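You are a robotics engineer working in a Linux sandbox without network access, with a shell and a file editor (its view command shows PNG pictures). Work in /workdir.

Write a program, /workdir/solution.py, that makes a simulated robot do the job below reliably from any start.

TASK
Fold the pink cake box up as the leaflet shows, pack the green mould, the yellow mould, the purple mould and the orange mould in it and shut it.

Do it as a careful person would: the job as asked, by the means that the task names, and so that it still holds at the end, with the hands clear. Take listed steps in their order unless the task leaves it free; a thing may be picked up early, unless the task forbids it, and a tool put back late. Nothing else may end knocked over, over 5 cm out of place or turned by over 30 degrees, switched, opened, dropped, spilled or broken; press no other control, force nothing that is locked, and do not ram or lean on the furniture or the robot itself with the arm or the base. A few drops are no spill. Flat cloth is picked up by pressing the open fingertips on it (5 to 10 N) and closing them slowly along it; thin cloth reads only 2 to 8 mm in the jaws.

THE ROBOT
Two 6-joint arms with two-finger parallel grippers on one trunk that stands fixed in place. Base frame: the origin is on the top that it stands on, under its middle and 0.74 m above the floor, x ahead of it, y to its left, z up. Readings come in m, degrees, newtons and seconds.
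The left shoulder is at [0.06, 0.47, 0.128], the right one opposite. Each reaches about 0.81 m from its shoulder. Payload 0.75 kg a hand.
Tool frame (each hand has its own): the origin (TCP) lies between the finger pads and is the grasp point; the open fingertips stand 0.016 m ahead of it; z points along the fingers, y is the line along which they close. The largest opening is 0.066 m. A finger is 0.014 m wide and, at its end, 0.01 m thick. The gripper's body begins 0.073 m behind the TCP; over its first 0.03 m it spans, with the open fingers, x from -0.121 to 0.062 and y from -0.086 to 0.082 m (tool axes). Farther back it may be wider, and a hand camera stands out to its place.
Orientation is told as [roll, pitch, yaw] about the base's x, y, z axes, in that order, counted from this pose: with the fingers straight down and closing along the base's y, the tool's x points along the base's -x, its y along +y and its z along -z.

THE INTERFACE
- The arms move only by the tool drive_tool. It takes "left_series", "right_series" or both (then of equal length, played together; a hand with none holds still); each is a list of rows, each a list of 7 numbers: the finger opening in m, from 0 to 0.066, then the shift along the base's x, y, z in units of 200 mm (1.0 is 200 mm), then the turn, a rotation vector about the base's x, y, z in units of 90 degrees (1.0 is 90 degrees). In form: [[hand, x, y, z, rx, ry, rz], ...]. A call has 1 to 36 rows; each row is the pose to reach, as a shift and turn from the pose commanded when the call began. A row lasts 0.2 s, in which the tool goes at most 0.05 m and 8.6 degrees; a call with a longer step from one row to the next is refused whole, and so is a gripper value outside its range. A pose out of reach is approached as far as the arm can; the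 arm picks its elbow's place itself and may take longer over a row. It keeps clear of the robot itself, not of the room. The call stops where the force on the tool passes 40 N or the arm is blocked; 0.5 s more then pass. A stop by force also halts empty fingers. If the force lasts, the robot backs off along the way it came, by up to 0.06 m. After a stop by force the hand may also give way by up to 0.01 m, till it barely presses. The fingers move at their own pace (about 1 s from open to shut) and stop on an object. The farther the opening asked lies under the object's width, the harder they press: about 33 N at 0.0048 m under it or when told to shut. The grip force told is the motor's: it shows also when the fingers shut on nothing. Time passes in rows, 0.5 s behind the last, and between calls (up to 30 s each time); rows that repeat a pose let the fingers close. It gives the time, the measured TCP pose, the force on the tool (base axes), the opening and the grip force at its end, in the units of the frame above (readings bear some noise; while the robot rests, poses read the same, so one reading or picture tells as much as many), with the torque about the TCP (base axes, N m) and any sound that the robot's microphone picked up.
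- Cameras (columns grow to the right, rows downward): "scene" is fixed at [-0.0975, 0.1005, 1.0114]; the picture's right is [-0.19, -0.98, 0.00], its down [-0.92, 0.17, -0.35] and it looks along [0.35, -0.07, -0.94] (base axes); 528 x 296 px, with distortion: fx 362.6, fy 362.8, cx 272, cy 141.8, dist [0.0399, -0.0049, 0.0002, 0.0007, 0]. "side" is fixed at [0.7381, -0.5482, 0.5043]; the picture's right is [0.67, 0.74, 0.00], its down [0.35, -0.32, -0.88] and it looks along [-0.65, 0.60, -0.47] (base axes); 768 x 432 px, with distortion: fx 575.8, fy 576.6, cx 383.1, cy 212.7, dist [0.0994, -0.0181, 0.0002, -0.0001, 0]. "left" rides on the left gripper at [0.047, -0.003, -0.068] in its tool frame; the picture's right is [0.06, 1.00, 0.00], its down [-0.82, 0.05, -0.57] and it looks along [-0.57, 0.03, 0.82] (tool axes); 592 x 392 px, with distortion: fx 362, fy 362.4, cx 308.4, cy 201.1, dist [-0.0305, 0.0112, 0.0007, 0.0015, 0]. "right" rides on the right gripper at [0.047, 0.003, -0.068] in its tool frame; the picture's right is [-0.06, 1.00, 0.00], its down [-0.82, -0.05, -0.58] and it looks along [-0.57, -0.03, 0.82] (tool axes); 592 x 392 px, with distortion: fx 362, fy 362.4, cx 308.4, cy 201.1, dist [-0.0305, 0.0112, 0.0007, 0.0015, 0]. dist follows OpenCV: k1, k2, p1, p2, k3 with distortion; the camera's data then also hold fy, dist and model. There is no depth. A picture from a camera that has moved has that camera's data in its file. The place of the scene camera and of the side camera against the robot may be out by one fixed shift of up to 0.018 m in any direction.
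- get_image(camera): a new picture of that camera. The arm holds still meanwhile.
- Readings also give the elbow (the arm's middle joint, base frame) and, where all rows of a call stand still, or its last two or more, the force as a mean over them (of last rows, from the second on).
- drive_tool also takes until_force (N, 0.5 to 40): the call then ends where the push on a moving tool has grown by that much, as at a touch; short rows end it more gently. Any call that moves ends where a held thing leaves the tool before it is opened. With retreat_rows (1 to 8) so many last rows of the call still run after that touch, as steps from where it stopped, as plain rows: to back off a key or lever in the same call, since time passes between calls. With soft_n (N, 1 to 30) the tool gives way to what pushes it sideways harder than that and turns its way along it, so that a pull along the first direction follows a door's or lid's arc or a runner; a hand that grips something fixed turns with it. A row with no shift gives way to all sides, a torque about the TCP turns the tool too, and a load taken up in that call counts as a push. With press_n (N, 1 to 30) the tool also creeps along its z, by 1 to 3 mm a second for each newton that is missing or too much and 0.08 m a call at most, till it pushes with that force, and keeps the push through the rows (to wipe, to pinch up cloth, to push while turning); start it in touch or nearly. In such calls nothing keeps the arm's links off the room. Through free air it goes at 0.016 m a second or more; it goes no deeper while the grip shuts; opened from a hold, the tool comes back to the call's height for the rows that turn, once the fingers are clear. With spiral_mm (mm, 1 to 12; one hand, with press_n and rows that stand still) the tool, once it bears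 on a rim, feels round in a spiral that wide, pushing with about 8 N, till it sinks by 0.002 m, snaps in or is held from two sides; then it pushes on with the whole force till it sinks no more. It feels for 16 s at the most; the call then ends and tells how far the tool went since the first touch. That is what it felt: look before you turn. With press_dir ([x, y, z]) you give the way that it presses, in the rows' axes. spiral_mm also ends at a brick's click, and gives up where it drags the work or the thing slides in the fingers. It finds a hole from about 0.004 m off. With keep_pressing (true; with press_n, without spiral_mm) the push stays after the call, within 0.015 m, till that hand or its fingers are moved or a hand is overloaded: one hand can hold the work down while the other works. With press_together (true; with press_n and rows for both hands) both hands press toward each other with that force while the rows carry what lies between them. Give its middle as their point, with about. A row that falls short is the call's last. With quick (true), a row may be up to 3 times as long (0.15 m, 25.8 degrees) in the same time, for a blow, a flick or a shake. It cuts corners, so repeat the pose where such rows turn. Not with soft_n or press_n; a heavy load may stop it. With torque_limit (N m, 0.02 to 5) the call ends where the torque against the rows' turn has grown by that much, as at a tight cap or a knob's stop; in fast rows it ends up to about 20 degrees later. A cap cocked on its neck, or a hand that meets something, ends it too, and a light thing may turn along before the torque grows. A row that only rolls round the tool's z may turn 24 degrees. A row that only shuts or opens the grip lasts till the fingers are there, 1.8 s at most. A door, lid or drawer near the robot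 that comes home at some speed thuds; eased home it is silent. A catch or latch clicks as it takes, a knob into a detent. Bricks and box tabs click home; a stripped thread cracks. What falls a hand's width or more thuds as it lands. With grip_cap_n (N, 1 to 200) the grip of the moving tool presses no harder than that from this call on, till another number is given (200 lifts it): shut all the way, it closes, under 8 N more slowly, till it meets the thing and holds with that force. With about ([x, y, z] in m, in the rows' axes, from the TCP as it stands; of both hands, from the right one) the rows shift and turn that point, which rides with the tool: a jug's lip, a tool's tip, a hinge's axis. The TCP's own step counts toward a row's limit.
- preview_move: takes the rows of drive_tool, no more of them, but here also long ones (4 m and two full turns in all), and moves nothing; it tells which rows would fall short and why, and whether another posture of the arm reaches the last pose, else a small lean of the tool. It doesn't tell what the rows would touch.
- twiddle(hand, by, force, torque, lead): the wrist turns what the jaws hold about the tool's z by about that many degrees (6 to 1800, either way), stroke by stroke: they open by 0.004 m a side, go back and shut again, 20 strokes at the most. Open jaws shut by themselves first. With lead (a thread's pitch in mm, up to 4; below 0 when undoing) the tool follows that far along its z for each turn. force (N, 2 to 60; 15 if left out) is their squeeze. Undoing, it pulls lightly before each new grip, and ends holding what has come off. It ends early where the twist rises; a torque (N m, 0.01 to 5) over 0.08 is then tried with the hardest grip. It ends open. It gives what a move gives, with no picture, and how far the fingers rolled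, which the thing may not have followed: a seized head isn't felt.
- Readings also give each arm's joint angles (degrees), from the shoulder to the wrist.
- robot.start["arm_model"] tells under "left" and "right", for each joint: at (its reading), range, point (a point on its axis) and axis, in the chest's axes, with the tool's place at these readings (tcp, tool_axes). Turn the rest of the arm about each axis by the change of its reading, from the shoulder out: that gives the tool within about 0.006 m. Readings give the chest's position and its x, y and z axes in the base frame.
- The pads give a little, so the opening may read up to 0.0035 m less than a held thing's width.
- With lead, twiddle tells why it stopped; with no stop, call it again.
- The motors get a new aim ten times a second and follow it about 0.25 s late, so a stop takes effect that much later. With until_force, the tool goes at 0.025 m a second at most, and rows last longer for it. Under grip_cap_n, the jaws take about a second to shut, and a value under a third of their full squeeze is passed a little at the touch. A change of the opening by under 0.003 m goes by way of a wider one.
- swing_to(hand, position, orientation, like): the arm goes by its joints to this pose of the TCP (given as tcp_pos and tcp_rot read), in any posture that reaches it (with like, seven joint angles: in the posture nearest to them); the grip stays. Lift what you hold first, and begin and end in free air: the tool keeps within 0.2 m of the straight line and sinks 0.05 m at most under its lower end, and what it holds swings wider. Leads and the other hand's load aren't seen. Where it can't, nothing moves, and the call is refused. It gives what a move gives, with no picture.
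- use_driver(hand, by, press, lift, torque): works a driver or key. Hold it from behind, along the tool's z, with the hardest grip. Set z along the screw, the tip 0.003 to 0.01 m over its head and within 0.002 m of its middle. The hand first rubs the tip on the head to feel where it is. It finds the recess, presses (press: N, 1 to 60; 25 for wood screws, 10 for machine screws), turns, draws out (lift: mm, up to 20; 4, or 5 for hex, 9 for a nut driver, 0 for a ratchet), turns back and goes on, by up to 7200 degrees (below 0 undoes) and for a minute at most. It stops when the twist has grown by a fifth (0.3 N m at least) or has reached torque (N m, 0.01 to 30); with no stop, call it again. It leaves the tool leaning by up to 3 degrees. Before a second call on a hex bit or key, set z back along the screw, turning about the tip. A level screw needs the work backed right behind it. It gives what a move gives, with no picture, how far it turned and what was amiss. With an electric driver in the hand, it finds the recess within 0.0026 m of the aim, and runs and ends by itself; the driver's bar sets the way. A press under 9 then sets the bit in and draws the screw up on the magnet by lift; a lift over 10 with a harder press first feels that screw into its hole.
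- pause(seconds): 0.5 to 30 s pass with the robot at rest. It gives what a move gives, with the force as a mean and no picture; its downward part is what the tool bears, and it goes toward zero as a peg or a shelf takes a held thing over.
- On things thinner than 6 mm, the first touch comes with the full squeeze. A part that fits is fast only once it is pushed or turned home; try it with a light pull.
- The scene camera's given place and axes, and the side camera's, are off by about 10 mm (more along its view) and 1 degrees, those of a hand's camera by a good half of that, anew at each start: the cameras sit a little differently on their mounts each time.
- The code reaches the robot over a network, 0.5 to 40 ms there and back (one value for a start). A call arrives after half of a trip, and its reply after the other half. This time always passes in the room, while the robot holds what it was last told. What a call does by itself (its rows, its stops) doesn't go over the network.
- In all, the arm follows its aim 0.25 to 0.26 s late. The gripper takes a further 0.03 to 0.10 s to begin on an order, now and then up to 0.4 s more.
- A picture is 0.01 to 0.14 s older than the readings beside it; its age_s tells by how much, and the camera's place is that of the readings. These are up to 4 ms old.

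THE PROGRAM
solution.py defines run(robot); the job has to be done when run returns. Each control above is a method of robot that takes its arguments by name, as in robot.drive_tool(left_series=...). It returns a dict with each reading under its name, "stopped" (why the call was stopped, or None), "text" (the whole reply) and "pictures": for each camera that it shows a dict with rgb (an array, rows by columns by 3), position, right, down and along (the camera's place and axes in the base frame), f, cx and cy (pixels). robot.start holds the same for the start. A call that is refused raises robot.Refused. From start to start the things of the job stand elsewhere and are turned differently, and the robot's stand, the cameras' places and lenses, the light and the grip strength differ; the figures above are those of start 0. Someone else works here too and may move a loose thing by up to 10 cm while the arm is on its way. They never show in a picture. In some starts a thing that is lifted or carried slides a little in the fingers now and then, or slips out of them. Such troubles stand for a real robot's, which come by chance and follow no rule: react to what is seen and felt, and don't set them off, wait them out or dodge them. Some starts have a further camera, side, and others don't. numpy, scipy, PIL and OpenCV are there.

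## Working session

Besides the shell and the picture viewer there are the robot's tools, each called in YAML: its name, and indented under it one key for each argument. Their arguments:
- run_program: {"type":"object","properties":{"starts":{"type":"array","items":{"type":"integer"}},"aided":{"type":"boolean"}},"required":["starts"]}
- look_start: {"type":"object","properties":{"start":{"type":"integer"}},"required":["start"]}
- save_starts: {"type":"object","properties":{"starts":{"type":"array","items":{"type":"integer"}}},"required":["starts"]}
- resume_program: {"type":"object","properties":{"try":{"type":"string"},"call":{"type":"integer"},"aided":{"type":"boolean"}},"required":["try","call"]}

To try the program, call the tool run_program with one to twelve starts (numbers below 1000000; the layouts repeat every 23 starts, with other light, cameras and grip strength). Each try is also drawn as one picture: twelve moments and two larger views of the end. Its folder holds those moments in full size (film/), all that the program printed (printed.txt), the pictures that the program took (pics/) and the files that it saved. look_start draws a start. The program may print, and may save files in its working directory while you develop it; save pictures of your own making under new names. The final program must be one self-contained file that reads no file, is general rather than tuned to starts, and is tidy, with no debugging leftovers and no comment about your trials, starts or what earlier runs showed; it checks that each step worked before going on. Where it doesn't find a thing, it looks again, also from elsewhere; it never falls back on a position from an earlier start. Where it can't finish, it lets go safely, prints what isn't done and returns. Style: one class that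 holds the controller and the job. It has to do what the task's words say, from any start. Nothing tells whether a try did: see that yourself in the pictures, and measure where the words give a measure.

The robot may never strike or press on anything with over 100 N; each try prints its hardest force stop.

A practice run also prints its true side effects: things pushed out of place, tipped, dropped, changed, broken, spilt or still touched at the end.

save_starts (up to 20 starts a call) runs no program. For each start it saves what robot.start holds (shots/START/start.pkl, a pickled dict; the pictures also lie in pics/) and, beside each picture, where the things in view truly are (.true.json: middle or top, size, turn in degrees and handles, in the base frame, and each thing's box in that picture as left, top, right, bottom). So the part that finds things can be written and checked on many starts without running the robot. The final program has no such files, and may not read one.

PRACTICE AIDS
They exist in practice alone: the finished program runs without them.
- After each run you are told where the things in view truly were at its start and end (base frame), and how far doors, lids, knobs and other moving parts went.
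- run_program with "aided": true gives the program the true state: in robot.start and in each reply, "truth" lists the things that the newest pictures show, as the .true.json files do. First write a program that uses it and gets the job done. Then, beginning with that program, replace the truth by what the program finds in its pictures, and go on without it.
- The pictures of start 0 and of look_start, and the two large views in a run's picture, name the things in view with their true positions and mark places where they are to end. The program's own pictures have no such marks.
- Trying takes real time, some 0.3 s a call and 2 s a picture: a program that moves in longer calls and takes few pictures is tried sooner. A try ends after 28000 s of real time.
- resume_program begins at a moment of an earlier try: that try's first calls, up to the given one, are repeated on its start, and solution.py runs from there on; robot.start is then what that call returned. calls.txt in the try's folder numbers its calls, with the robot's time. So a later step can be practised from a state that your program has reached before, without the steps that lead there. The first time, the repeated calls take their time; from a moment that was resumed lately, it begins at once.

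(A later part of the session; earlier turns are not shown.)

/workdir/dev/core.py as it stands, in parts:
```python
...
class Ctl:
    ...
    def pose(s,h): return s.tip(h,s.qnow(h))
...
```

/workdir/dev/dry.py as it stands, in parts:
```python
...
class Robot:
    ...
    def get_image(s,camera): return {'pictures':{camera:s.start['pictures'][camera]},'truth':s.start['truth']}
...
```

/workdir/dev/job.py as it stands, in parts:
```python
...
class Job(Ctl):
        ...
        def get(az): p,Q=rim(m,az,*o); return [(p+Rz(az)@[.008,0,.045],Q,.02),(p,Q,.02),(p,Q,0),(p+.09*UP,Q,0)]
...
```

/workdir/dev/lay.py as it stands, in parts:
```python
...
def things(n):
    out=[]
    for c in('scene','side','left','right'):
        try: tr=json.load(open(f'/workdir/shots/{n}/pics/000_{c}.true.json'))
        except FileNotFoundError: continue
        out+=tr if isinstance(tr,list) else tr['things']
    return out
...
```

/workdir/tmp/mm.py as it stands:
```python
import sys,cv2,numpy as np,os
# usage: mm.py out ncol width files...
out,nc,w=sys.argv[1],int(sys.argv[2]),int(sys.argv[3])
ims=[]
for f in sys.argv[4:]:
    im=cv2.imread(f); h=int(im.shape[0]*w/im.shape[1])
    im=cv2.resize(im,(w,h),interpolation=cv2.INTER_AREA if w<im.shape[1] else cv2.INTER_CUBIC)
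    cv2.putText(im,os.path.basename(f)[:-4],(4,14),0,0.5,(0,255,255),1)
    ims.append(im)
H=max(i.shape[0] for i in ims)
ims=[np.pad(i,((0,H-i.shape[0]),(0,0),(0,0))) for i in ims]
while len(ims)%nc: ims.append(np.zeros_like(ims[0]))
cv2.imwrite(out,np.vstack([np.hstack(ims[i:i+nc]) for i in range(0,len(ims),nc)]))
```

```bash
cd /workdir; python3 tmp/mm.py tmp/v.png 4 480 $(for i in 0 1 2 3 4 6 7 9 12 14 17 22; do echo shots/$i/pics/000_scene.png; done); ls runs/05[1-9]_start11/*.pkl runs/060_start11/*.pkl; ls runs/05[1-9]_start11/pics runs/060_start11/pics | grep -v json | tr '\n' ' ' | head -c 3000
```

```text
runs/051_start11/back.pkl
runs/051_start11/edge.pkl
runs/051_start11/front.pkl
runs/051_start11/lid.pkl
runs/051_start11/look01.pkl
runs/051_start11/look02.pkl
runs/051_start11/look03.pkl
runs/051_start11/look04.pkl
runs/051_start11/rests.pkl
runs/051_start11/top.pkl
runs/052_start11/back.pkl
runs/052_start11/lid.pkl
runs/052_start11/look04.pkl
runs/052_start11/rests.pkl
runs/052_start11/top.pkl
runs/053_start11/back.pkl
runs/053_start11/lid.pkl
runs/053_start11/look04.pkl
runs/053_start11/rests.pkl
runs/053_start11/top.pkl
runs/054_start11/look01.pkl
runs/054_start11/prev.pkl
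runs/055_start11/ears+.pkl
runs/055_start11/ears-.pkl
runs/055_start11/flap+.pkl
runs/055_start11/flap-.pkl
runs/055_start11/look05.pkl
runs/055_start11/look06.pkl
runs/055_start11/look07.pkl
runs/055_start11/look08.pkl
runs/055_start11/look09.pkl
runs/055_start11/look10.pkl
runs/055_start11/look11.pkl
runs/055_start11/look12.pkl
runs/055_start11/look13.pkl
runs/055_start11/look14.pkl
runs/055_start11/roll+.pkl
runs/055_start11/roll-.pkl
runs/055_start11/squeezed+.pkl
runs/055_start11/squeezed-.pkl
runs/056_start11/look12.pkl
runs/056_start11/look13.pkl
runs/056_start11/look14.pkl
runs/056_start11/look15.pkl
runs/056_start11/nudged.pkl
runs/056_start11/roll+.pkl
runs/056_start11/roll-.pkl
runs/056_start11/squeezed+.pkl
runs/056_start11/squeezed-.pkl
runs/057_start11/half.pkl
runs/057_start11/look16.pkl
runs/057_start11/look17.pkl
runs/057_start11/look18.pkl
runs/057_start11/look19.pkl
runs/057_start11/look20.pkl
runs/057_start11/look21.pkl
runs/057_start11/tuck.pkl
runs/057_start11/wing+.pkl
runs/057_start11/wing-.pkl
runs/058_start11/half.pkl
runs/058_start11/look18.pkl
runs/058_start11/look19.pkl
runs/058_start11/look20.pkl
runs/058_start11/look21.pkl
runs/058_start11/wing+.pkl
runs/058_start11/wing-.pkl
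runs/059_start11/look21.pkl
runs/060_start11/home.pkl
runs/060_start11/look16.pkl
runs/060_start11/look17.pkl
runs/060_start11/packed.pkl
runs/051_start11/pics: 000_left.png 000_right.png 000_scene.png 000_side.png 001_scene.png 011_left.png 012_right.png 013_scene.png 031_left.png 032_right.png 033_scene.png 062_left.png 063_right.png 064_scene.png  runs/052_start11/pics: 034_scene.png 043_side.png 049_side.png 066_left.png 067_right.png 068_scene.png  runs/053_start11/pics: 035_scene.png 061_side.png 071_left.png 072_right.png 073_scene.png 074_side.png  runs/054_start11/pics: 000_left.png 000_right.png 000_scene.png 000_side.png 001_scene.png  runs/055_start11/pics: 075_side.png 082_scene.png 083_side.png 095_scene.png 096_side.png 107_scene.png 108_side.png 120_scene.png 121_side.png 131_scene.png 132_side.png 141_scene.png 142_side.png 150_scene.png 151_side.png 166_scene.png 167_side.png 177_scene.png 178_side.png 192_scene.png 193_side.png  runs/056_start11/pics: 156_side.png 160_left.png 161_right.png 162_scene.png 163_side.png 177_scene.png 178_side.png 187_scene.png 188_side.png 202_scene.png 203_side.png  runs/057_start11/pics: 208_side.png 216_scene.png 217_side.png 224_side.png 226_scene.png 227_side.png 234_scene.png 235_side.png 244_scene.png 245_side.png 258_scene.png 259_side.png 263_side.png 265_scene.png 266_side.png  runs/058_start11/pics: 230_side.png 240_scene.png 241_side.png 250_scene.png 251_side.png 264_scene.png 265_side.png 269_side.png 271_scene.png 272_side.png  runs/059_start11/pics: 267_side.png 272_side.png 274_side.png 276_side.png 278_side.png 280_side.png 284_side.png 286_side.png 288_side.png 290_side.png 293_side.png 295_side.png 297_scene.png 298_side.png  runs/060_start11/pics: 209_side.png 224_scene.png 225_side.png 230_left.png 233_left.png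 236_left.png 242_left.png 245_left.png 248_left.png 254_left.png 257_left.png 260_left.png 265_left.png 269_left.png 272_left.png 274_scene.png 275_side.png 
```

View /workdir/tmp/v.png

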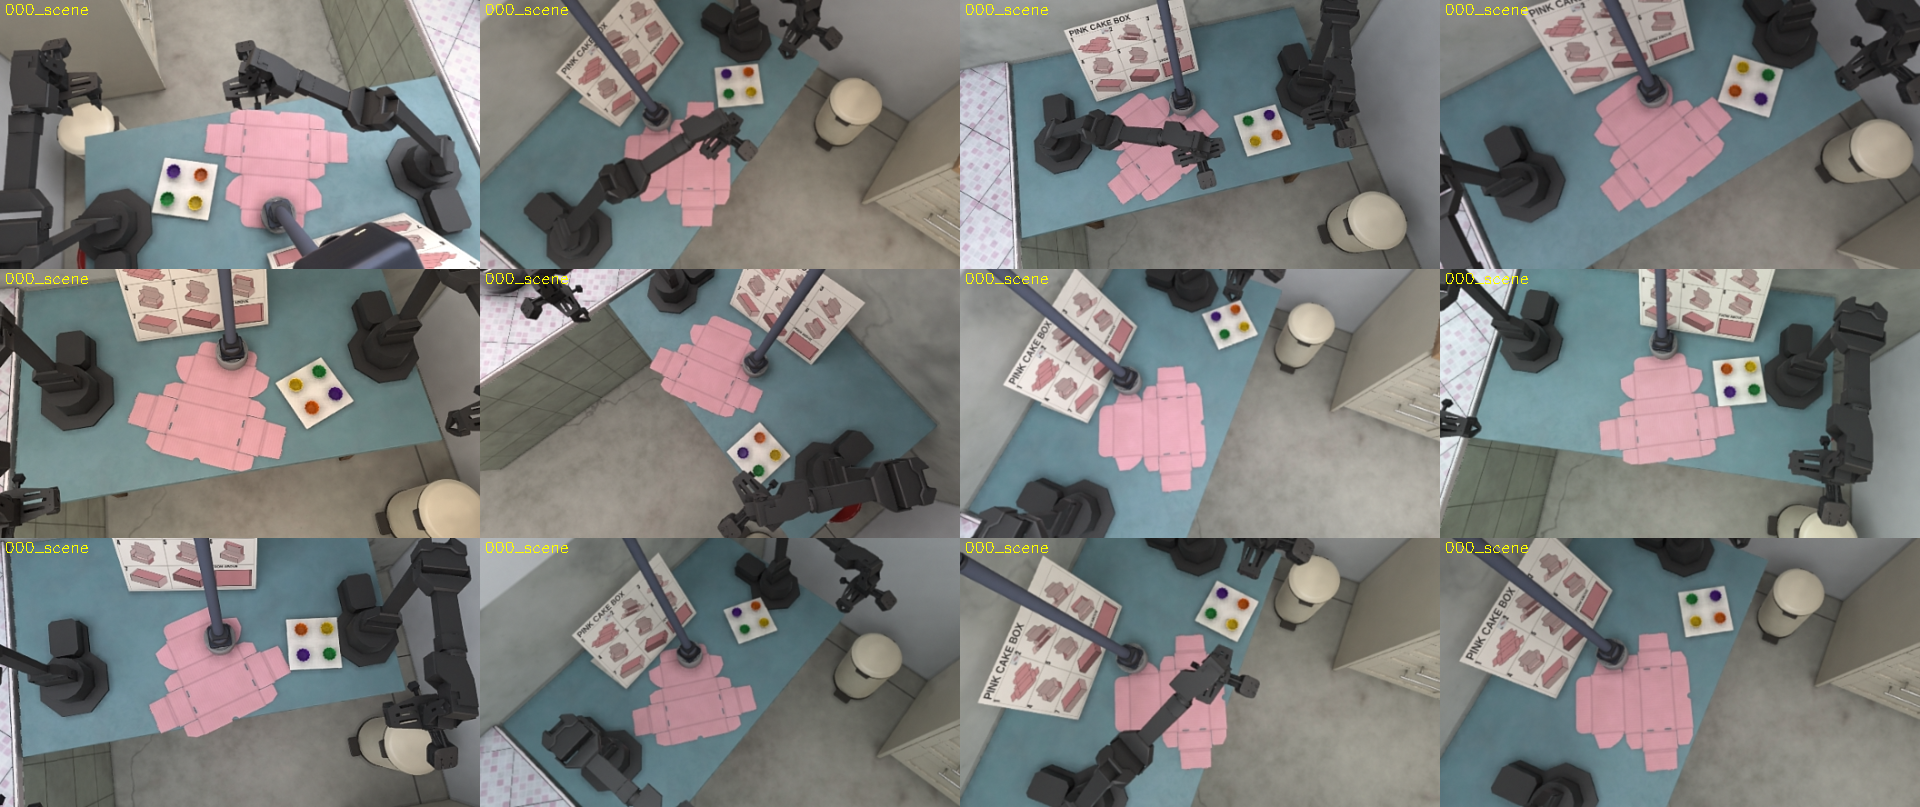

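```bash
cd /workdir/runs; python3 ../tmp/mm.py ../tmp/v.png 4 480 051_start11/pics/{011_left,012_right,031_left,032_right,062_left,063_right}.png 056_start11/pics/{160_left,161_right,162_scene,202_scene}.png 060_start11/pics/{230_left,233_left,272_left,274_scene}.png 058_start11/pics/{250_scene,271_scene}.png
```

```text
(no output)
```

View /workdir/tmp/v.png

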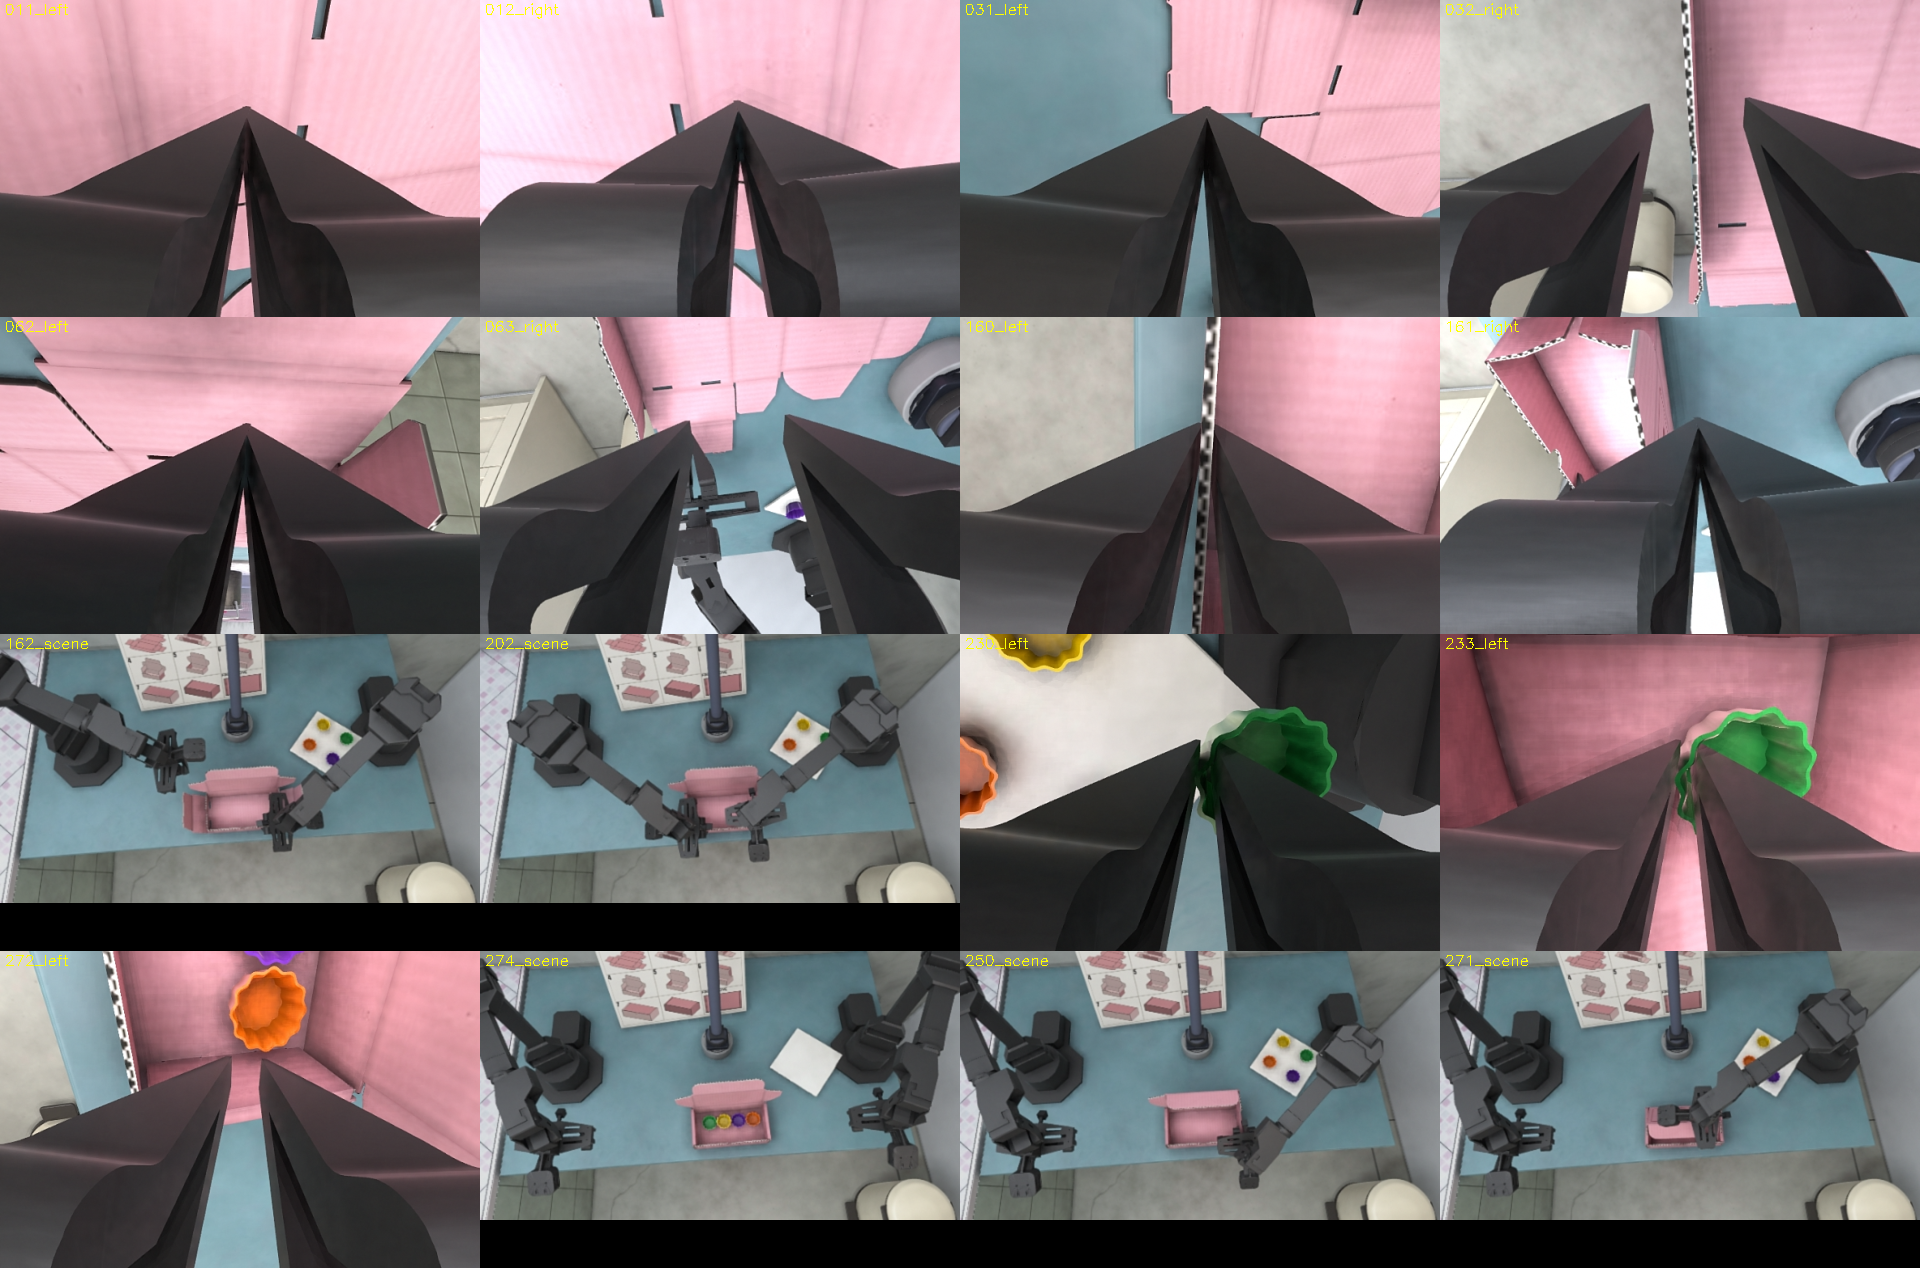

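```bash
cd /workdir/dev; python3 fitk.py; python3 - <<'E'
import pickle,numpy as np
for n in range(23):
    st=pickle.load(open(f'/workdir/shots/{n}/start.pkl','rb'))
    print(n,st['arm_model']['left']['point'][1],st['chest position'],st['left_tcp_pos'],st['right_tcp_pos'],st['pictures']['scene']['position'],st['pictures']['left']['f'],st['pictures']['left']['rgb'].shape)
E
cd ..; python3 tmp/mm.py tmp/v.png 4 480 $(ls runs/006_start9/pics/*.png | sed -n '6~7p' | head -8) $(for i in 1 3 7 14; do echo shots/$i/pics/000_right.png; done)
```

```text
006_start9 right 24 fk err mm [0.53 0.52 0.67]
  off chi 1.65 rot [0.42 0.31 0.23] tcp [1.05 1.42 1.31]
  off+flex chi 1.59 rot [0.43 0.3  0.23] tcp [1.01 1.38 1.28]
     off [-0.02 -0.17 -0.29  1.07 -0.34 -0.22] cam [ 0.19 -0.19 -0.23] [-4.17  6.2   6.56] rest [ 0.   -0.    0.19  0.4  -0.49  0.53]
  off+flex+lash chi 1.56 rot [0.44 0.29 0.23] tcp [1.01 1.38 1.29]
  off+flex+lash+cyc chi 1.44 rot [0.43 0.3  0.2 ] tcp [1.   1.38 1.17]
   q-qc mean [-0.02  1.14  0.72 -0.02 -0.02  0.05] std [0.24 0.69 0.56 0.31 0.25 0.44] tau mean [ 0.    7.29  3.39 -0.    0.    0.01] slope [-0.04 -1.99  1.47  0.93  3.2 ]
006_start9 left 20 fk err mm [0.28 0.44 0.47]
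  off chi 1.63 rot [0.42 0.36 0.16] tcp [1.31 1.43 1.21]
  off+flex chi 1.58 rot [0.44 0.37 0.15] tcp [1.32 1.44 1.16]
     off [ 1.38  0.38  0.04 -1.73 -1.01  0.42] cam [ 0.16 -0.37 -0.42] [-3.71  2.78  5.64] rest [ 0.    0.03 -0.12  0.01  0.07 -1.33]
  off+flex+lash chi 1.54 rot [0.44 0.36 0.15] tcp [1.33 1.44 1.16]
  off+flex+lash+cyc chi 1.42 rot [0.44 0.36 0.1 ] tcp [1.33 1.3  1.13]
   q-qc mean [ 0.03  0.69  0.48 -0.16  0.01 -0.16] std [0.25 0.48 0.43 0.37 0.21 0.37] tau mean [ 0.    5.2   3.37 -0.05  0.01  0.  ] slope [-0.2  -0.36  1.84  0.74 -2.53]
006_start11 right 24 fk err mm [0.52 0.33 0.46]
  off chi 1.43 rot [0.35 0.35 0.15] tcp [1.39 1.41 1.03]
  off+flex chi 1.35 rot [0.37 0.33 0.16] tcp [1.45 1.33 1.05]
     off [ 2.2   0.25  0.03 -3.5  -1.21 -0.52] cam [-0.83 -0.42 -0.17] [-1.03 -3.22 -1.81] rest [-0.   -0.04 -0.12  0.59 -0.31  0.72]
  off+flex+lash chi 1.33 rot [0.36 0.33 0.16] tcp [1.45 1.35 1.04]
  off+flex+lash+cyc chi 1.22 rot [0.35 0.33 0.15] tcp [1.55 1.28 1.04]
   q-qc mean [ 0.03  0.78  0.53  0.01 -0.03  0.02] std [0.24 0.47 0.43 0.31 0.23 0.44] tau mean [ 0.    4.83  3.26 -0.07 -0.08 -0.01] slope [-0.08 -0.06  1.03  1.01  4.96]
006_start11 left 24 fk err mm [0.6  0.34 0.59]
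  off chi 1.44 rot [0.33 0.28 0.12] tcp [0.86 1.26 0.9 ]
  off+flex chi 1.26 rot [0.34 0.24 0.13] tcp [0.81 1.28 0.54]
     off [ 1.85 -0.84 -0.29 -1.8  -2.37  0.17] cam [ 0.53 -0.15 -0.19] [-2.57  2.37  4.99] rest [ 0.    0.09  0.06  0.34 -0.39  0.4 ]
  off+flex+lash chi 1.23 rot [0.34 0.24 0.13] tcp [0.8  1.28 0.54]
  off+flex+lash+cyc chi 1.16 rot [0.33 0.25 0.13] tcp [0.79 1.31 0.47]
   q-qc mean [ 0.01  1.06  0.56 -0.11  0.06 -0.04] std [0.24 0.73 0.68 0.31 0.37 0.4 ] tau mean [ 0.    7.08  3.44 -0.11  0.04 -0.  ] slope [-0.3  -2.07  1.69  2.17  5.34]
0 [0.06, 0.47, 0.0] [0.0001, 0.0, 0.1281] [0.3114, 0.4348, 0.2771] [0.2868, 0.0145, 0.2023] [-0.0975  0.1005  1.0114] 362.0 (392, 592, 3)
1 [0.06, 0.47, 0.0] [-0.0, -0.0001, 0.128] [0.3082, 0.3469, 0.3175] [0.2867, 0.003, 0.2033] [ 0.4901 -0.2609  1.267 ] 362.0 (392, 592, 3)
2 [0.06, 0.47, 0.0] [0.0, 0.0, 0.1279] [0.2954, 0.3743, 0.2956] [0.2875, 0.0132, 0.2056] [ 0.601  -0.0339  1.3047] 362.0 (392, 592, 3)
3 [0.06, 0.47, 0.0] [0.0001, -0.0001, 0.128] [0.3112, 0.3891, 0.3198] [0.3947, -0.4696, 0.2024] [ 0.3707 -0.0841  1.0576] 362.0 (392, 592, 3)
4 [0.06, 0.47, 0.0] [0.0001, 0.0001, 0.128] [0.3846, 0.4565, 0.2767] [0.3945, -0.4703, 0.2022] [ 0.5273 -0.0537  1.0403] 362.0 (392, 592, 3)
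5 [0.06, 0.47, 0.0] [-0.0002, -0.0001, 0.1279] [0.3236, 0.4525, 0.2345] [0.3948, -0.4702, 0.2023] [0.4486 0.2114 1.03  ] 362.0 (392, 592, 3)
6 [0.06, 0.47, 0.0] [0.0002, -0.0002, 0.1281] [0.3001, 0.3321, 0.2611] [0.3946, -0.4701, 0.2021] [0.2854 0.1872 1.0602] 362.0 (392, 592, 3)
7 [0.06, 0.47, 0.0] [-0.0001, 0.0002, 0.1279] [0.2859, 0.3058, 0.3173] [0.3946, -0.4696, 0.202] [ 0.4166 -0.2549  1.0683] 362.0 (392, 592, 3)
8 [0.06, 0.47, 0.0] [0.0, 0.0001, 0.1281] [0.2722, 0.3832, 0.3026] [0.3948, -0.4706, 0.2023] [ 0.0463 -0.0466  1.0924] 362.0 (392, 592, 3)
9 [0.06, 0.47, 0.0] [-0.0002, -0.0001, 0.1279] [0.378, 0.4311, 0.2987] [0.3946, -0.4704, 0.2019] [0.4539 0.136  1.0416] 362.0 (392, 592, 3)
10 [0.06, 0.47, 0.0] [0.0001, 0.0001, 0.128] [0.2916, 0.3663, 0.2715] [0.3949, -0.4698, 0.2023] [0.433  0.0042 1.0365] 362.0 (392, 592, 3)
11 [0.06, 0.47, 0.0] [-0.0, -0.0001, 0.1281] [0.3262, 0.3552, 0.2379] [0.3948, -0.4695, 0.2023] [ 0.4849 -0.0017  1.0121] 362.0 (392, 592, 3)
12 [0.06, 0.47, 0.0] [0.0, -0.0001, 0.1281] [0.3173, 0.3894, 0.2933] [0.3967, -0.4694, 0.2879] [0.3126 0.02   1.1013] 362.0 (392, 592, 3)
13 [0.06, 0.47, 0.0] [0.0003, -0.0002, 0.128] [0.3107, 0.4126, 0.2324] [0.2868, 0.006, 0.2027] [0.3805 0.0796 1.0163] 362.0 (392, 592, 3)
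14 [0.06, 0.47, 0.0] [-0.0, -0.0001, 0.128] [0.3732, 0.3999, 0.2874] [0.3948, -0.4693, 0.2019] [ 0.5037 -0.3559  1.353 ] 362.0 (392, 592, 3)
15 [0.06, 0.47, 0.0] [0.0002, -0.0, 0.1282] [0.3726, 0.4452, 0.2806] [0.2869, 0.0023, 0.2028] [-0.01    0.1247  1.0337] 362.0 (392, 592, 3)
16 [0.06, 0.47, 0.0] [-0.0001, -0.0001, 0.1281] [0.335, 0.3982, 0.3137] [0.2875, 0.011, 0.2045] [0.0468 0.1017 0.9845] 362.0 (392, 592, 3)
17 [0.06, 0.47, 0.0] [0.0002, 0.0, 0.1279] [0.286, 0.3067, 0.3308] [0.2871, 0.008, 0.2026] [ 0.3156 -0.0842  1.0299] 362.0 (392, 592, 3)
18 [0.06, 0.47, 0.0] [-0.0, -0.0, 0.1279] [0.3564, 0.4557, 0.2385] [0.3948, -0.4704, 0.2025] [0.6433 0.1663 1.355 ] 362.0 (392, 592, 3)
19 [0.06, 0.47, 0.0] [0.0002, -0.0001, 0.128] [0.3482, 0.4434, 0.2947] [0.3947, -0.4698, 0.2022] [ 0.4637 -0.0181  1.0501] 362.0 (392, 592, 3)
20 [0.06, 0.47, 0.0] [-0.0001, -0.0001, 0.1281] [0.3017, 0.4367, 0.3123] [0.3947, -0.4693, 0.2022] [0.3359 0.022  1.0839] 362.0 (392, 592, 3)
21 [0.06, 0.47, 0.0] [-0.0, 0.0, 0.1279] [0.3632, 0.4519, 0.2401] [0.3942, -0.4697, 0.2019] [ 0.5692 -0.1208  1.3897] 362.0 (392, 592, 3)
22 [0.06, 0.47, 0.0] [-0.0001, -0.0001, 0.1281] [0.2631, 0.3885, 0.3047] [0.3948, -0.4697, 0.2021] [ 0.3423 -0.175   1.0406] 362.0 (392, 592, 3)
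```

View /workdir/tmp/v.png

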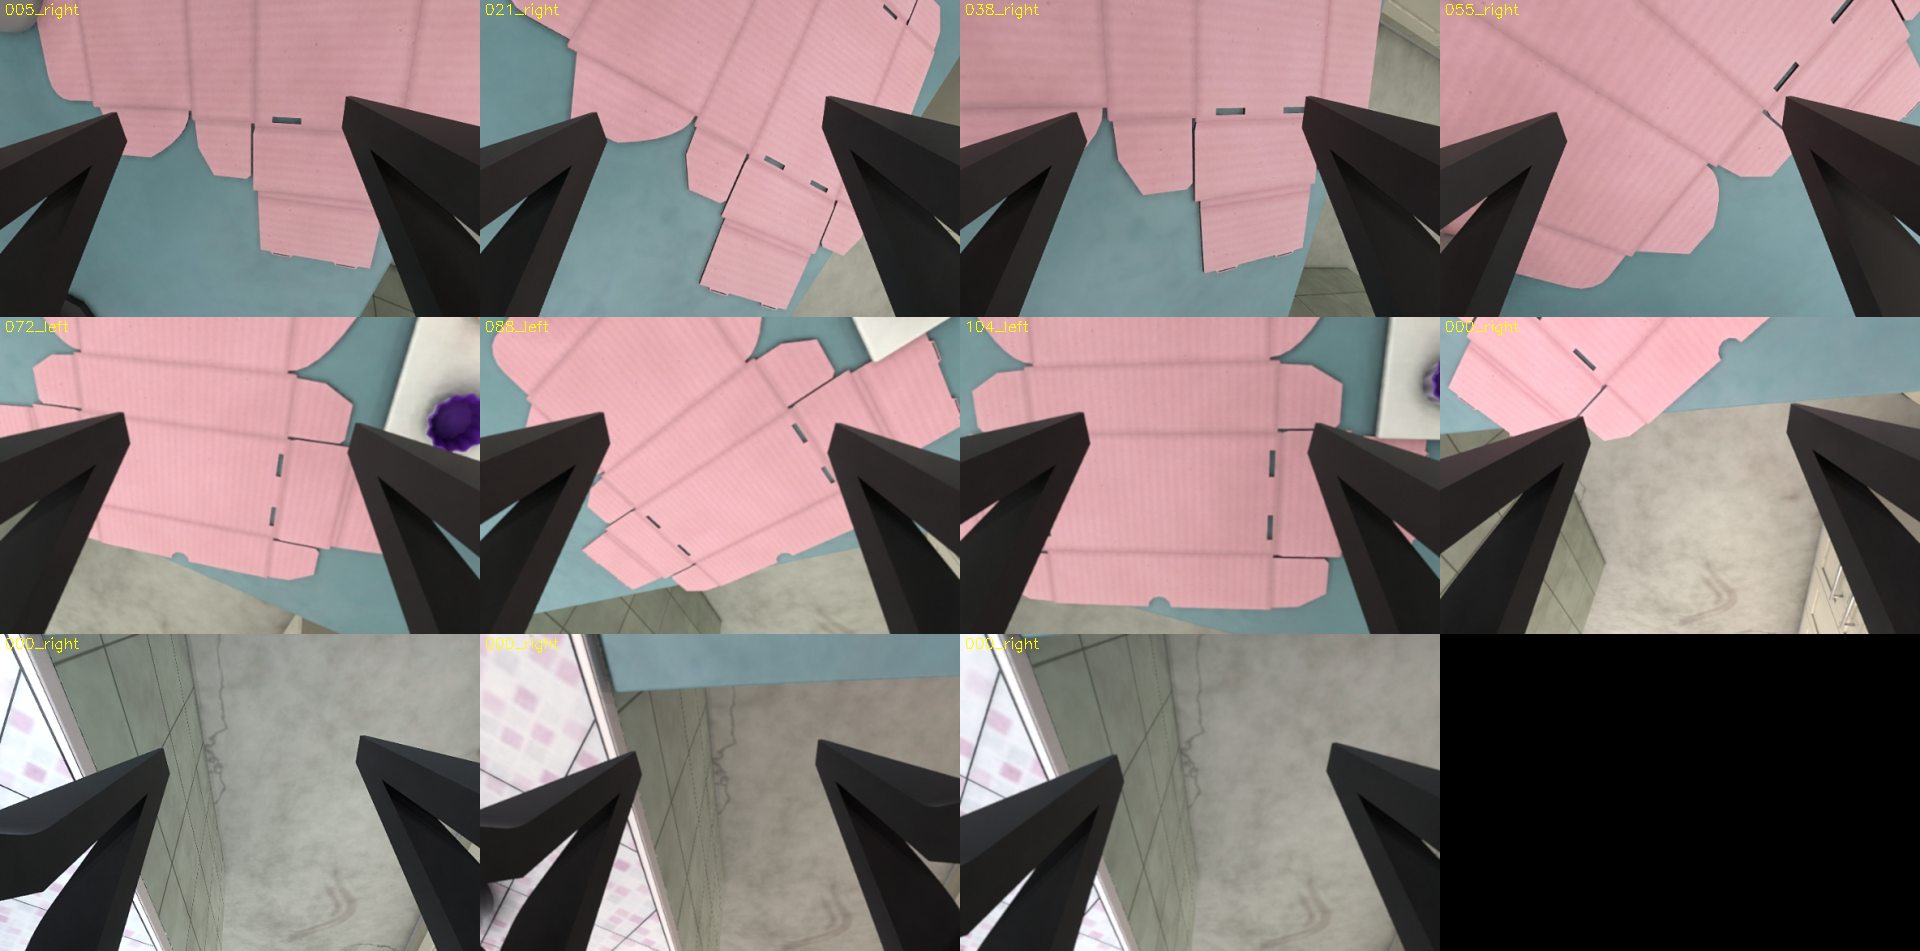

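```bash
mkdir -p /workdir/src; cd /workdir/src; cat > a_head.py <<'E'
"""Fold a cake box from its flat blank, pack four moulds in it and shut it.

Lengths are in mm, angles in degrees and forces in N. The box frame has its origin under the middle
of the base, x toward the front wall and z up; '+' and '-' name the sides toward +y and -y.
"""
import re
from collections import defaultdict, namedtuple
from functools import partial
from itertools import product
from types import SimpleNamespace

import cv2
import numpy as np
from scipy.ndimage import map_coordinates
from scipy.spatial.transform import Rotation

X, Y, Z = np.eye(3)
LEFT, RIGHT = 'left', 'right'
SIDE = {LEFT: 1, RIGHT: -1}
HAND = {1: LEFT, -1: RIGHT}
OTHER = {LEFT: RIGHT, RIGHT: LEFT}
SIGN = {1: '+', -1: '-'}
DOWN = np.diag([-1., 1., -1.])
TIP = 16                    # from the TCP to the fingertips
OPEN = 66
JOINTS = [0, 1, 3, 4, 5, 6]
STIFFNESS = np.radians([110, 265, 227, 40, 40, 15])         # N m per degree
FRICTION = np.array([.28, .35, .35, .2, .22, .3])           # degrees by which a joint trails
HUES = {'green': 135, 'yellow': 50, 'purple': 272, 'orange': 22}
POSE = ('x', 'y', 'yaw')

# A way point of the fingertips: place, tool axes, opening and the force to exert.
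Way = namedtuple('Way', 'tip axes gap push', defaults=(0, np.zeros(3)))
Panel = namedtuple('Panel', 'parent hinge out outline')


def sin(a):
    return np.sin(np.radians(a))


def cos(a):
    return np.cos(np.radians(a))


def norm(v):
    return np.linalg.norm(v, axis=-1)


def unit(v):
    return v / (norm(v)[..., None] + 1e-12)


def spin(vector):
    return cv2.Rodrigues(np.radians(vector, dtype=float))[0]


def turn(axis, angle):
    return spin(np.multiply(axis, angle))


def between(a, b):
    """The rotation vector that takes the axes a to the axes b."""
    return np.degrees(Rotation.from_matrix(b @ a.T).as_rotvec())


def frame(z, y):
    z = unit(np.asarray(z, float))
    y = unit(y - z * np.dot(y, z))
    return np.c_[np.cross(y, z), y, z]


def tilt(azimuth, lean, roll=0):
    """Tool axes with the fingers down and the hand leaning toward an azimuth."""
    return turn(Z, azimuth + 180) @ turn(Y, -lean) @ DOWN @ turn(Z, roll)


def span(start, end, step):
    return np.linspace(start, end, 2 + int(abs(end - start) / step))[1:]


def line(a, b, count):
    return np.linspace(np.asarray(a, float), b, count)


def moved(way, shift):
    return Way(way.tip + shift, way.axes, way.gap)


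def backed(way, distance):
    return moved(way, -distance * way.axes[:, 2])


def pressing(way, force):
    return way._replace(push=-force * Z)


def swung(way, pivot, axis, angle):
    """Way points that carry a grip round an axis."""
    turns = [turn(axis, a) for a in span(0, angle, 10)]
    return [Way(pivot + t @ (way.tip - pivot), t @ way.axes) for t in turns]


def radial(r, angle):
    """Out, up and pitch of jaws that lie along a wall at this angle, r from its crease."""
    return r * cos(angle), 1.5 + r * sin(angle), angle - 90


def rectangle(x0, x1, y0, y1):
    return [(x0, y0), (x1, y0), (x1, y1), (x0, y1)]


def blank():
    """The panels of the flat blank, parents first. All are convex and 3 mm thick."""
    tuck = [(-215, 93), (-247, 93), (-256, 90.5), (-262.5, 84), (-265, 75)]
    ear = np.array([(57.7, 105), (108.3, 105), (107, 130), (93, 154), (61.5, 154), (57.7, 150.5)])
    wing = [(-113, 97), (-113.7, 104), (-117, 112), (-123, 119.5), (-136, 130), (-157, 143),
            (-191, 143), (-209, 97)]
    inner = [(-51.5, 171.1), (51.5, 171.1), (49, 226.5), (-49, 226.5)]
    rows = [('base', None, 0 * X, X, rectangle(-54.1, 54.1, -108.2, 108.2)),
            ('front', 'base', 54.1 * X, X, rectangle(54.1, 110.5, -105, 105)),
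            ('back', 'base', -54.1 * X, -X, rectangle(-110.5, -54.1, -105, 105)),
            ('lid', 'back', -110.5 * X, -X, rectangle(-215, -110.5, -97, 97)),
            ('tuck', 'lid', -215 * X, -X, tuck + [(x, -y) for x, y in tuck[::-1]])]
    for k, s in SIGN.items():
        rows += [(name + s, parent, k * y * Y, k * Y, np.multiply(outline, (1, k)))
                 for name, parent, y, outline in (
                     ('front ear', 'front', 105, ear),
                     ('back ear', 'back', 105, ear * (-1, 1)),
                     ('wing', 'lid', 97, wing),
                     ('outer', 'base', 108.2, rectangle(-55.6, 55.6, 108.2, 164.3)),
                     ('top', 'outer' + s, 164.3, rectangle(-51.5, 51.5, 164.3, 171.1)),
                     ('inner', 'top' + s, 171.1, inner))]
    return {name: Panel(parent, hinge + 1.5 * Z, out, np.c_[outline, np.zeros(len(outline))])
            for name, parent, hinge, out, outline in rows}


def slab(name):
    """A panel's bounding planes (normals, offsets, which are pink) and points along its edges."""
    corners = PANELS[name].outline
    creases = [p for n, p in PANELS.items() if p.parent and name in (n, p.parent)]
    planes, marks = [(Z, 3, True), (-Z, 0, True)], []
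    for a, b in zip(corners, np.roll(corners, -1, 0)):
        out = unit(np.cross(b - a, Z))
        out *= np.sign(out @ (a - corners.mean(0)))
        folds = any(abs(((a + b) / 2 - p.hinge) @ p.out) < .5 for p in creases)
        planes.append((out, out @ a + folds, folds))
        for u, z in product(np.arange(2.5, norm(b - a) - 2, 5), (0, 3)):
            p = a + u * unit(b - a) + folds * out + z * Z
            notch, tab = p[0] > 100 and abs(p[1]) < 12, abs(p[1]) > 220 and 16 < abs(p[0]) < 41
            if not (notch or tab):
                marks.append((p, p + unit(b - a)))
    normals, offsets, pink = map(np.array, zip(*planes))
    return SimpleNamespace(normals=normals, offsets=offsets, pink=pink,
                           marks=np.reshape(marks, (-1, 2, 3)))


def side_wall(k):
    return [name + SIGN[k] for name in ('outer', 'top', 'inner')]


def hand_blocks(gap):
    """Blocks that enclose the gripper, about its fingertips: six of the body, then the fingers."""
    blocks = [(-36, 36, -45, 45, -122, -89), (-22, 22, -86, 86, -122, -89),
              (36, 62, -13, 13, -102, -74), (-121, -70, -23, 23, -150, -92),
              (-70, -20, -15, 15, -160, -135), (-30, 30, -33, 33, -245, -122)]
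    for near, far, x, y in ((0, 14, 8, 10), (14, 28, 13, 10.5), (28, 44, 19, 15), (44, 62, 26, 21),
                            (62, 89, 30, 25)):
        blocks += [(-x, x, gap / 2, gap / 2 + y, -far, -near),
                   (-x, x, -gap / 2 - y, -gap / 2, -far, -near)]
    return np.reshape(blocks, (-1, 3, 2)).astype(float)


def hand_surface():
    """Points on the shut gripper, each with the number of its block."""
    return np.array([(*p, i) for i, block in enumerate(hand_blocks(0))
                     for p in product(*[np.linspace(a, b, 2 + int((b - a) / 18)) for a, b in block])
                     if (np.array(p)[:, None] == block).any()])


def hand_points(tip, axes, gap, skip=0):
    """Points on the gripper, without the first `skip` blocks of each finger."""
    block = SURFACE[:, 3]
    points = SURFACE[:, :3] + np.outer((block >= 6) * (.5 - block % 2), gap * Y)
    return tip + points[(block < 6) | (block >= 6 + 2 * skip)] @ axes.T


def to_hand(points, tip, axes, gap):
    local, blocks = ((points - tip) @ axes)[:, None], hand_blocks(gap)
    beyond = np.maximum(blocks[..., 0] - local, local - blocks[..., 1])
    return (norm(np.maximum(beyond, 0)) + np.minimum(beyond.max(2), 0)).min()


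def to_segment(points, a, b):
    share = np.clip((points - a) @ (b - a) / ((b - a) @ (b - a)), 0, 1)
    return norm(points - a - np.outer(share, b - a)).min()


def to_panel(points, name, axes, origin):
    beyond = (points - origin) @ (axes @ SLABS[name].normals.T) - SLABS[name].offsets
    return np.hypot(beyond[:, :2].max(1).clip(0), beyond[:, 2:].max(1).clip(0)).min()


def meets_pink(eye, rays, placed):
    """For each ray from the eye, whether the first card that it meets is a pink face."""
    depth, pink = np.full(len(rays), np.inf), np.zeros(len(rays), bool)
    for name, (axes, origin) in placed.items():
        normals = SLABS[name].normals @ axes.T
        slope = rays @ normals.T + 1e-12
        reach = (SLABS[name].offsets - normals @ (eye - origin)) / slope
        entries = np.where(slope < 0, reach, 0)
        entry = entries.max(1)
        hit = (entry < np.where(slope > 0, reach, np.inf).min(1)) & (entry < depth) & (entry > 0)
        depth[hit], pink[hit] = entry[hit], SLABS[name].pink[entries[hit].argmax(1)]
    return pink


PANELS = blank()
SLABS = {name: slab(name) for name in PANELS}
MARKS = np.concatenate([s.marks for s in SLABS.values()])
OWNERS = np.concatenate([np.full(len(s.marks), i) for i, s in enumerate(SLABS.values())])
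SURFACE = hand_surface()
SHUT_FINGERS = np.array([(x * np.interp(d, [10, 28, 44, 62], [7, 13, 19, 26]),
                          y * np.interp(d, [26, 44, 62], [10, 15, 21]), -d)
                         for d, x, y in product(range(0, 63, 2), (-1, 0, 1), (-1, 0, 1)) if x or y])
POLE = np.array([[0, 0, 0], [0, 0, 50], [-30, 0, 500]], float)


E
cat > b_arm.py <<'E'
class Packer:
    """The controller of both arms, what is known of the scene, and the job."""

    def __init__(self, robot):
        self.robot = robot
        self.reading = start = robot.start
        model = start['arm_model']
        self.shoulder = {h: 1000 * np.add(model[h]['point'][1], start['chest position'])
                         for h in SIDE}
        self.limits = {h: np.array(model[h]['range'])[JOINTS].T for h in SIDE}
        # Estimates: the box's pose, its panels' angles and the errors of arms and cameras.
        self.est = defaultdict(float, x=np.nan)
        self.edge = np.inf
        self.moulds = {}
        self.holder = None
        self.load = {h: np.zeros((0, 3)) for h in SIDE}
        self.clicks = 0
        self.pictures = 0
        self.latched = set()
        self.gap = {h: self.opening(h) for h in SIDE}
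        self.push = {h: np.zeros(3) for h in SIDE}
        self.trend = {h: np.zeros(6) for h in SIDE}
        self.joints = {h: self.read_joints(h) for h in SIDE}
        self.command = {h: None for h in SIDE}
        self.mount = {}
        for h in SIDE:
            tip, axes = self.tool(h, self.joints[h])
            view = self.develop(h, start['pictures'][h])
            self.mount[h] = (view.place - tip) @ axes, axes.T @ view.axes

    # ---- Arms

    def chain(self, hand, q):
        """Fingertips and tool axes, with a point and the direction of each joint's axis."""
        k, shoulder = SIDE[hand], self.shoulder[hand]
        upper = turn(Z, -k * q[0]) @ turn(Y, q[1])
        fore = upper @ turn(Y, q[2])
        twisted = fore @ turn(Z, -k * q[3])
        axes = twisted @ turn(Y, q[4]) @ turn(Z, -k * q[5])
        elbow = shoulder + upper @ (60, 0, 300)
        wrist = elbow + 300 * fore[:, 2]
        return (wrist + (200 + TIP) * axes[:, 2], axes,
                np.array([shoulder, shoulder, elbow, wrist, wrist, wrist]),
                np.array([-k * Z, upper[:, 1], upper[:, 1], -k * fore[:, 2], twisted[:, 1],
                          -k * axes[:, 2]]))

    def tool(self, hand, q):
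        return self.chain(hand, q)[:2]

    def solve(self, hand, way, near=None):
        """Joint angles for a way point, elbow up, with the wrist in the posture nearest to `near`."""
        k, upper, crank = SIDE[hand], np.hypot(300, 60), np.arctan2(60, 300)
        x, y, z = way.tip - (200 + TIP) * way.axes[:, 2] - self.shoulder[hand]
        far = np.clip(norm([x, y, z]), 10, upper + 299.99)
        swing = np.arctan2(y, x)
        lift = np.arctan2(np.hypot(x, y), z) - np.arccos((60 ** 2 + far ** 2) / (2 * upper * far))
        bend = np.arccos((far ** 2 - upper ** 2 - 300 ** 2) / (600 * upper))
        m = (turn(Z, np.degrees(swing)) @ turn(Y, np.degrees(lift + bend))).T @ way.axes
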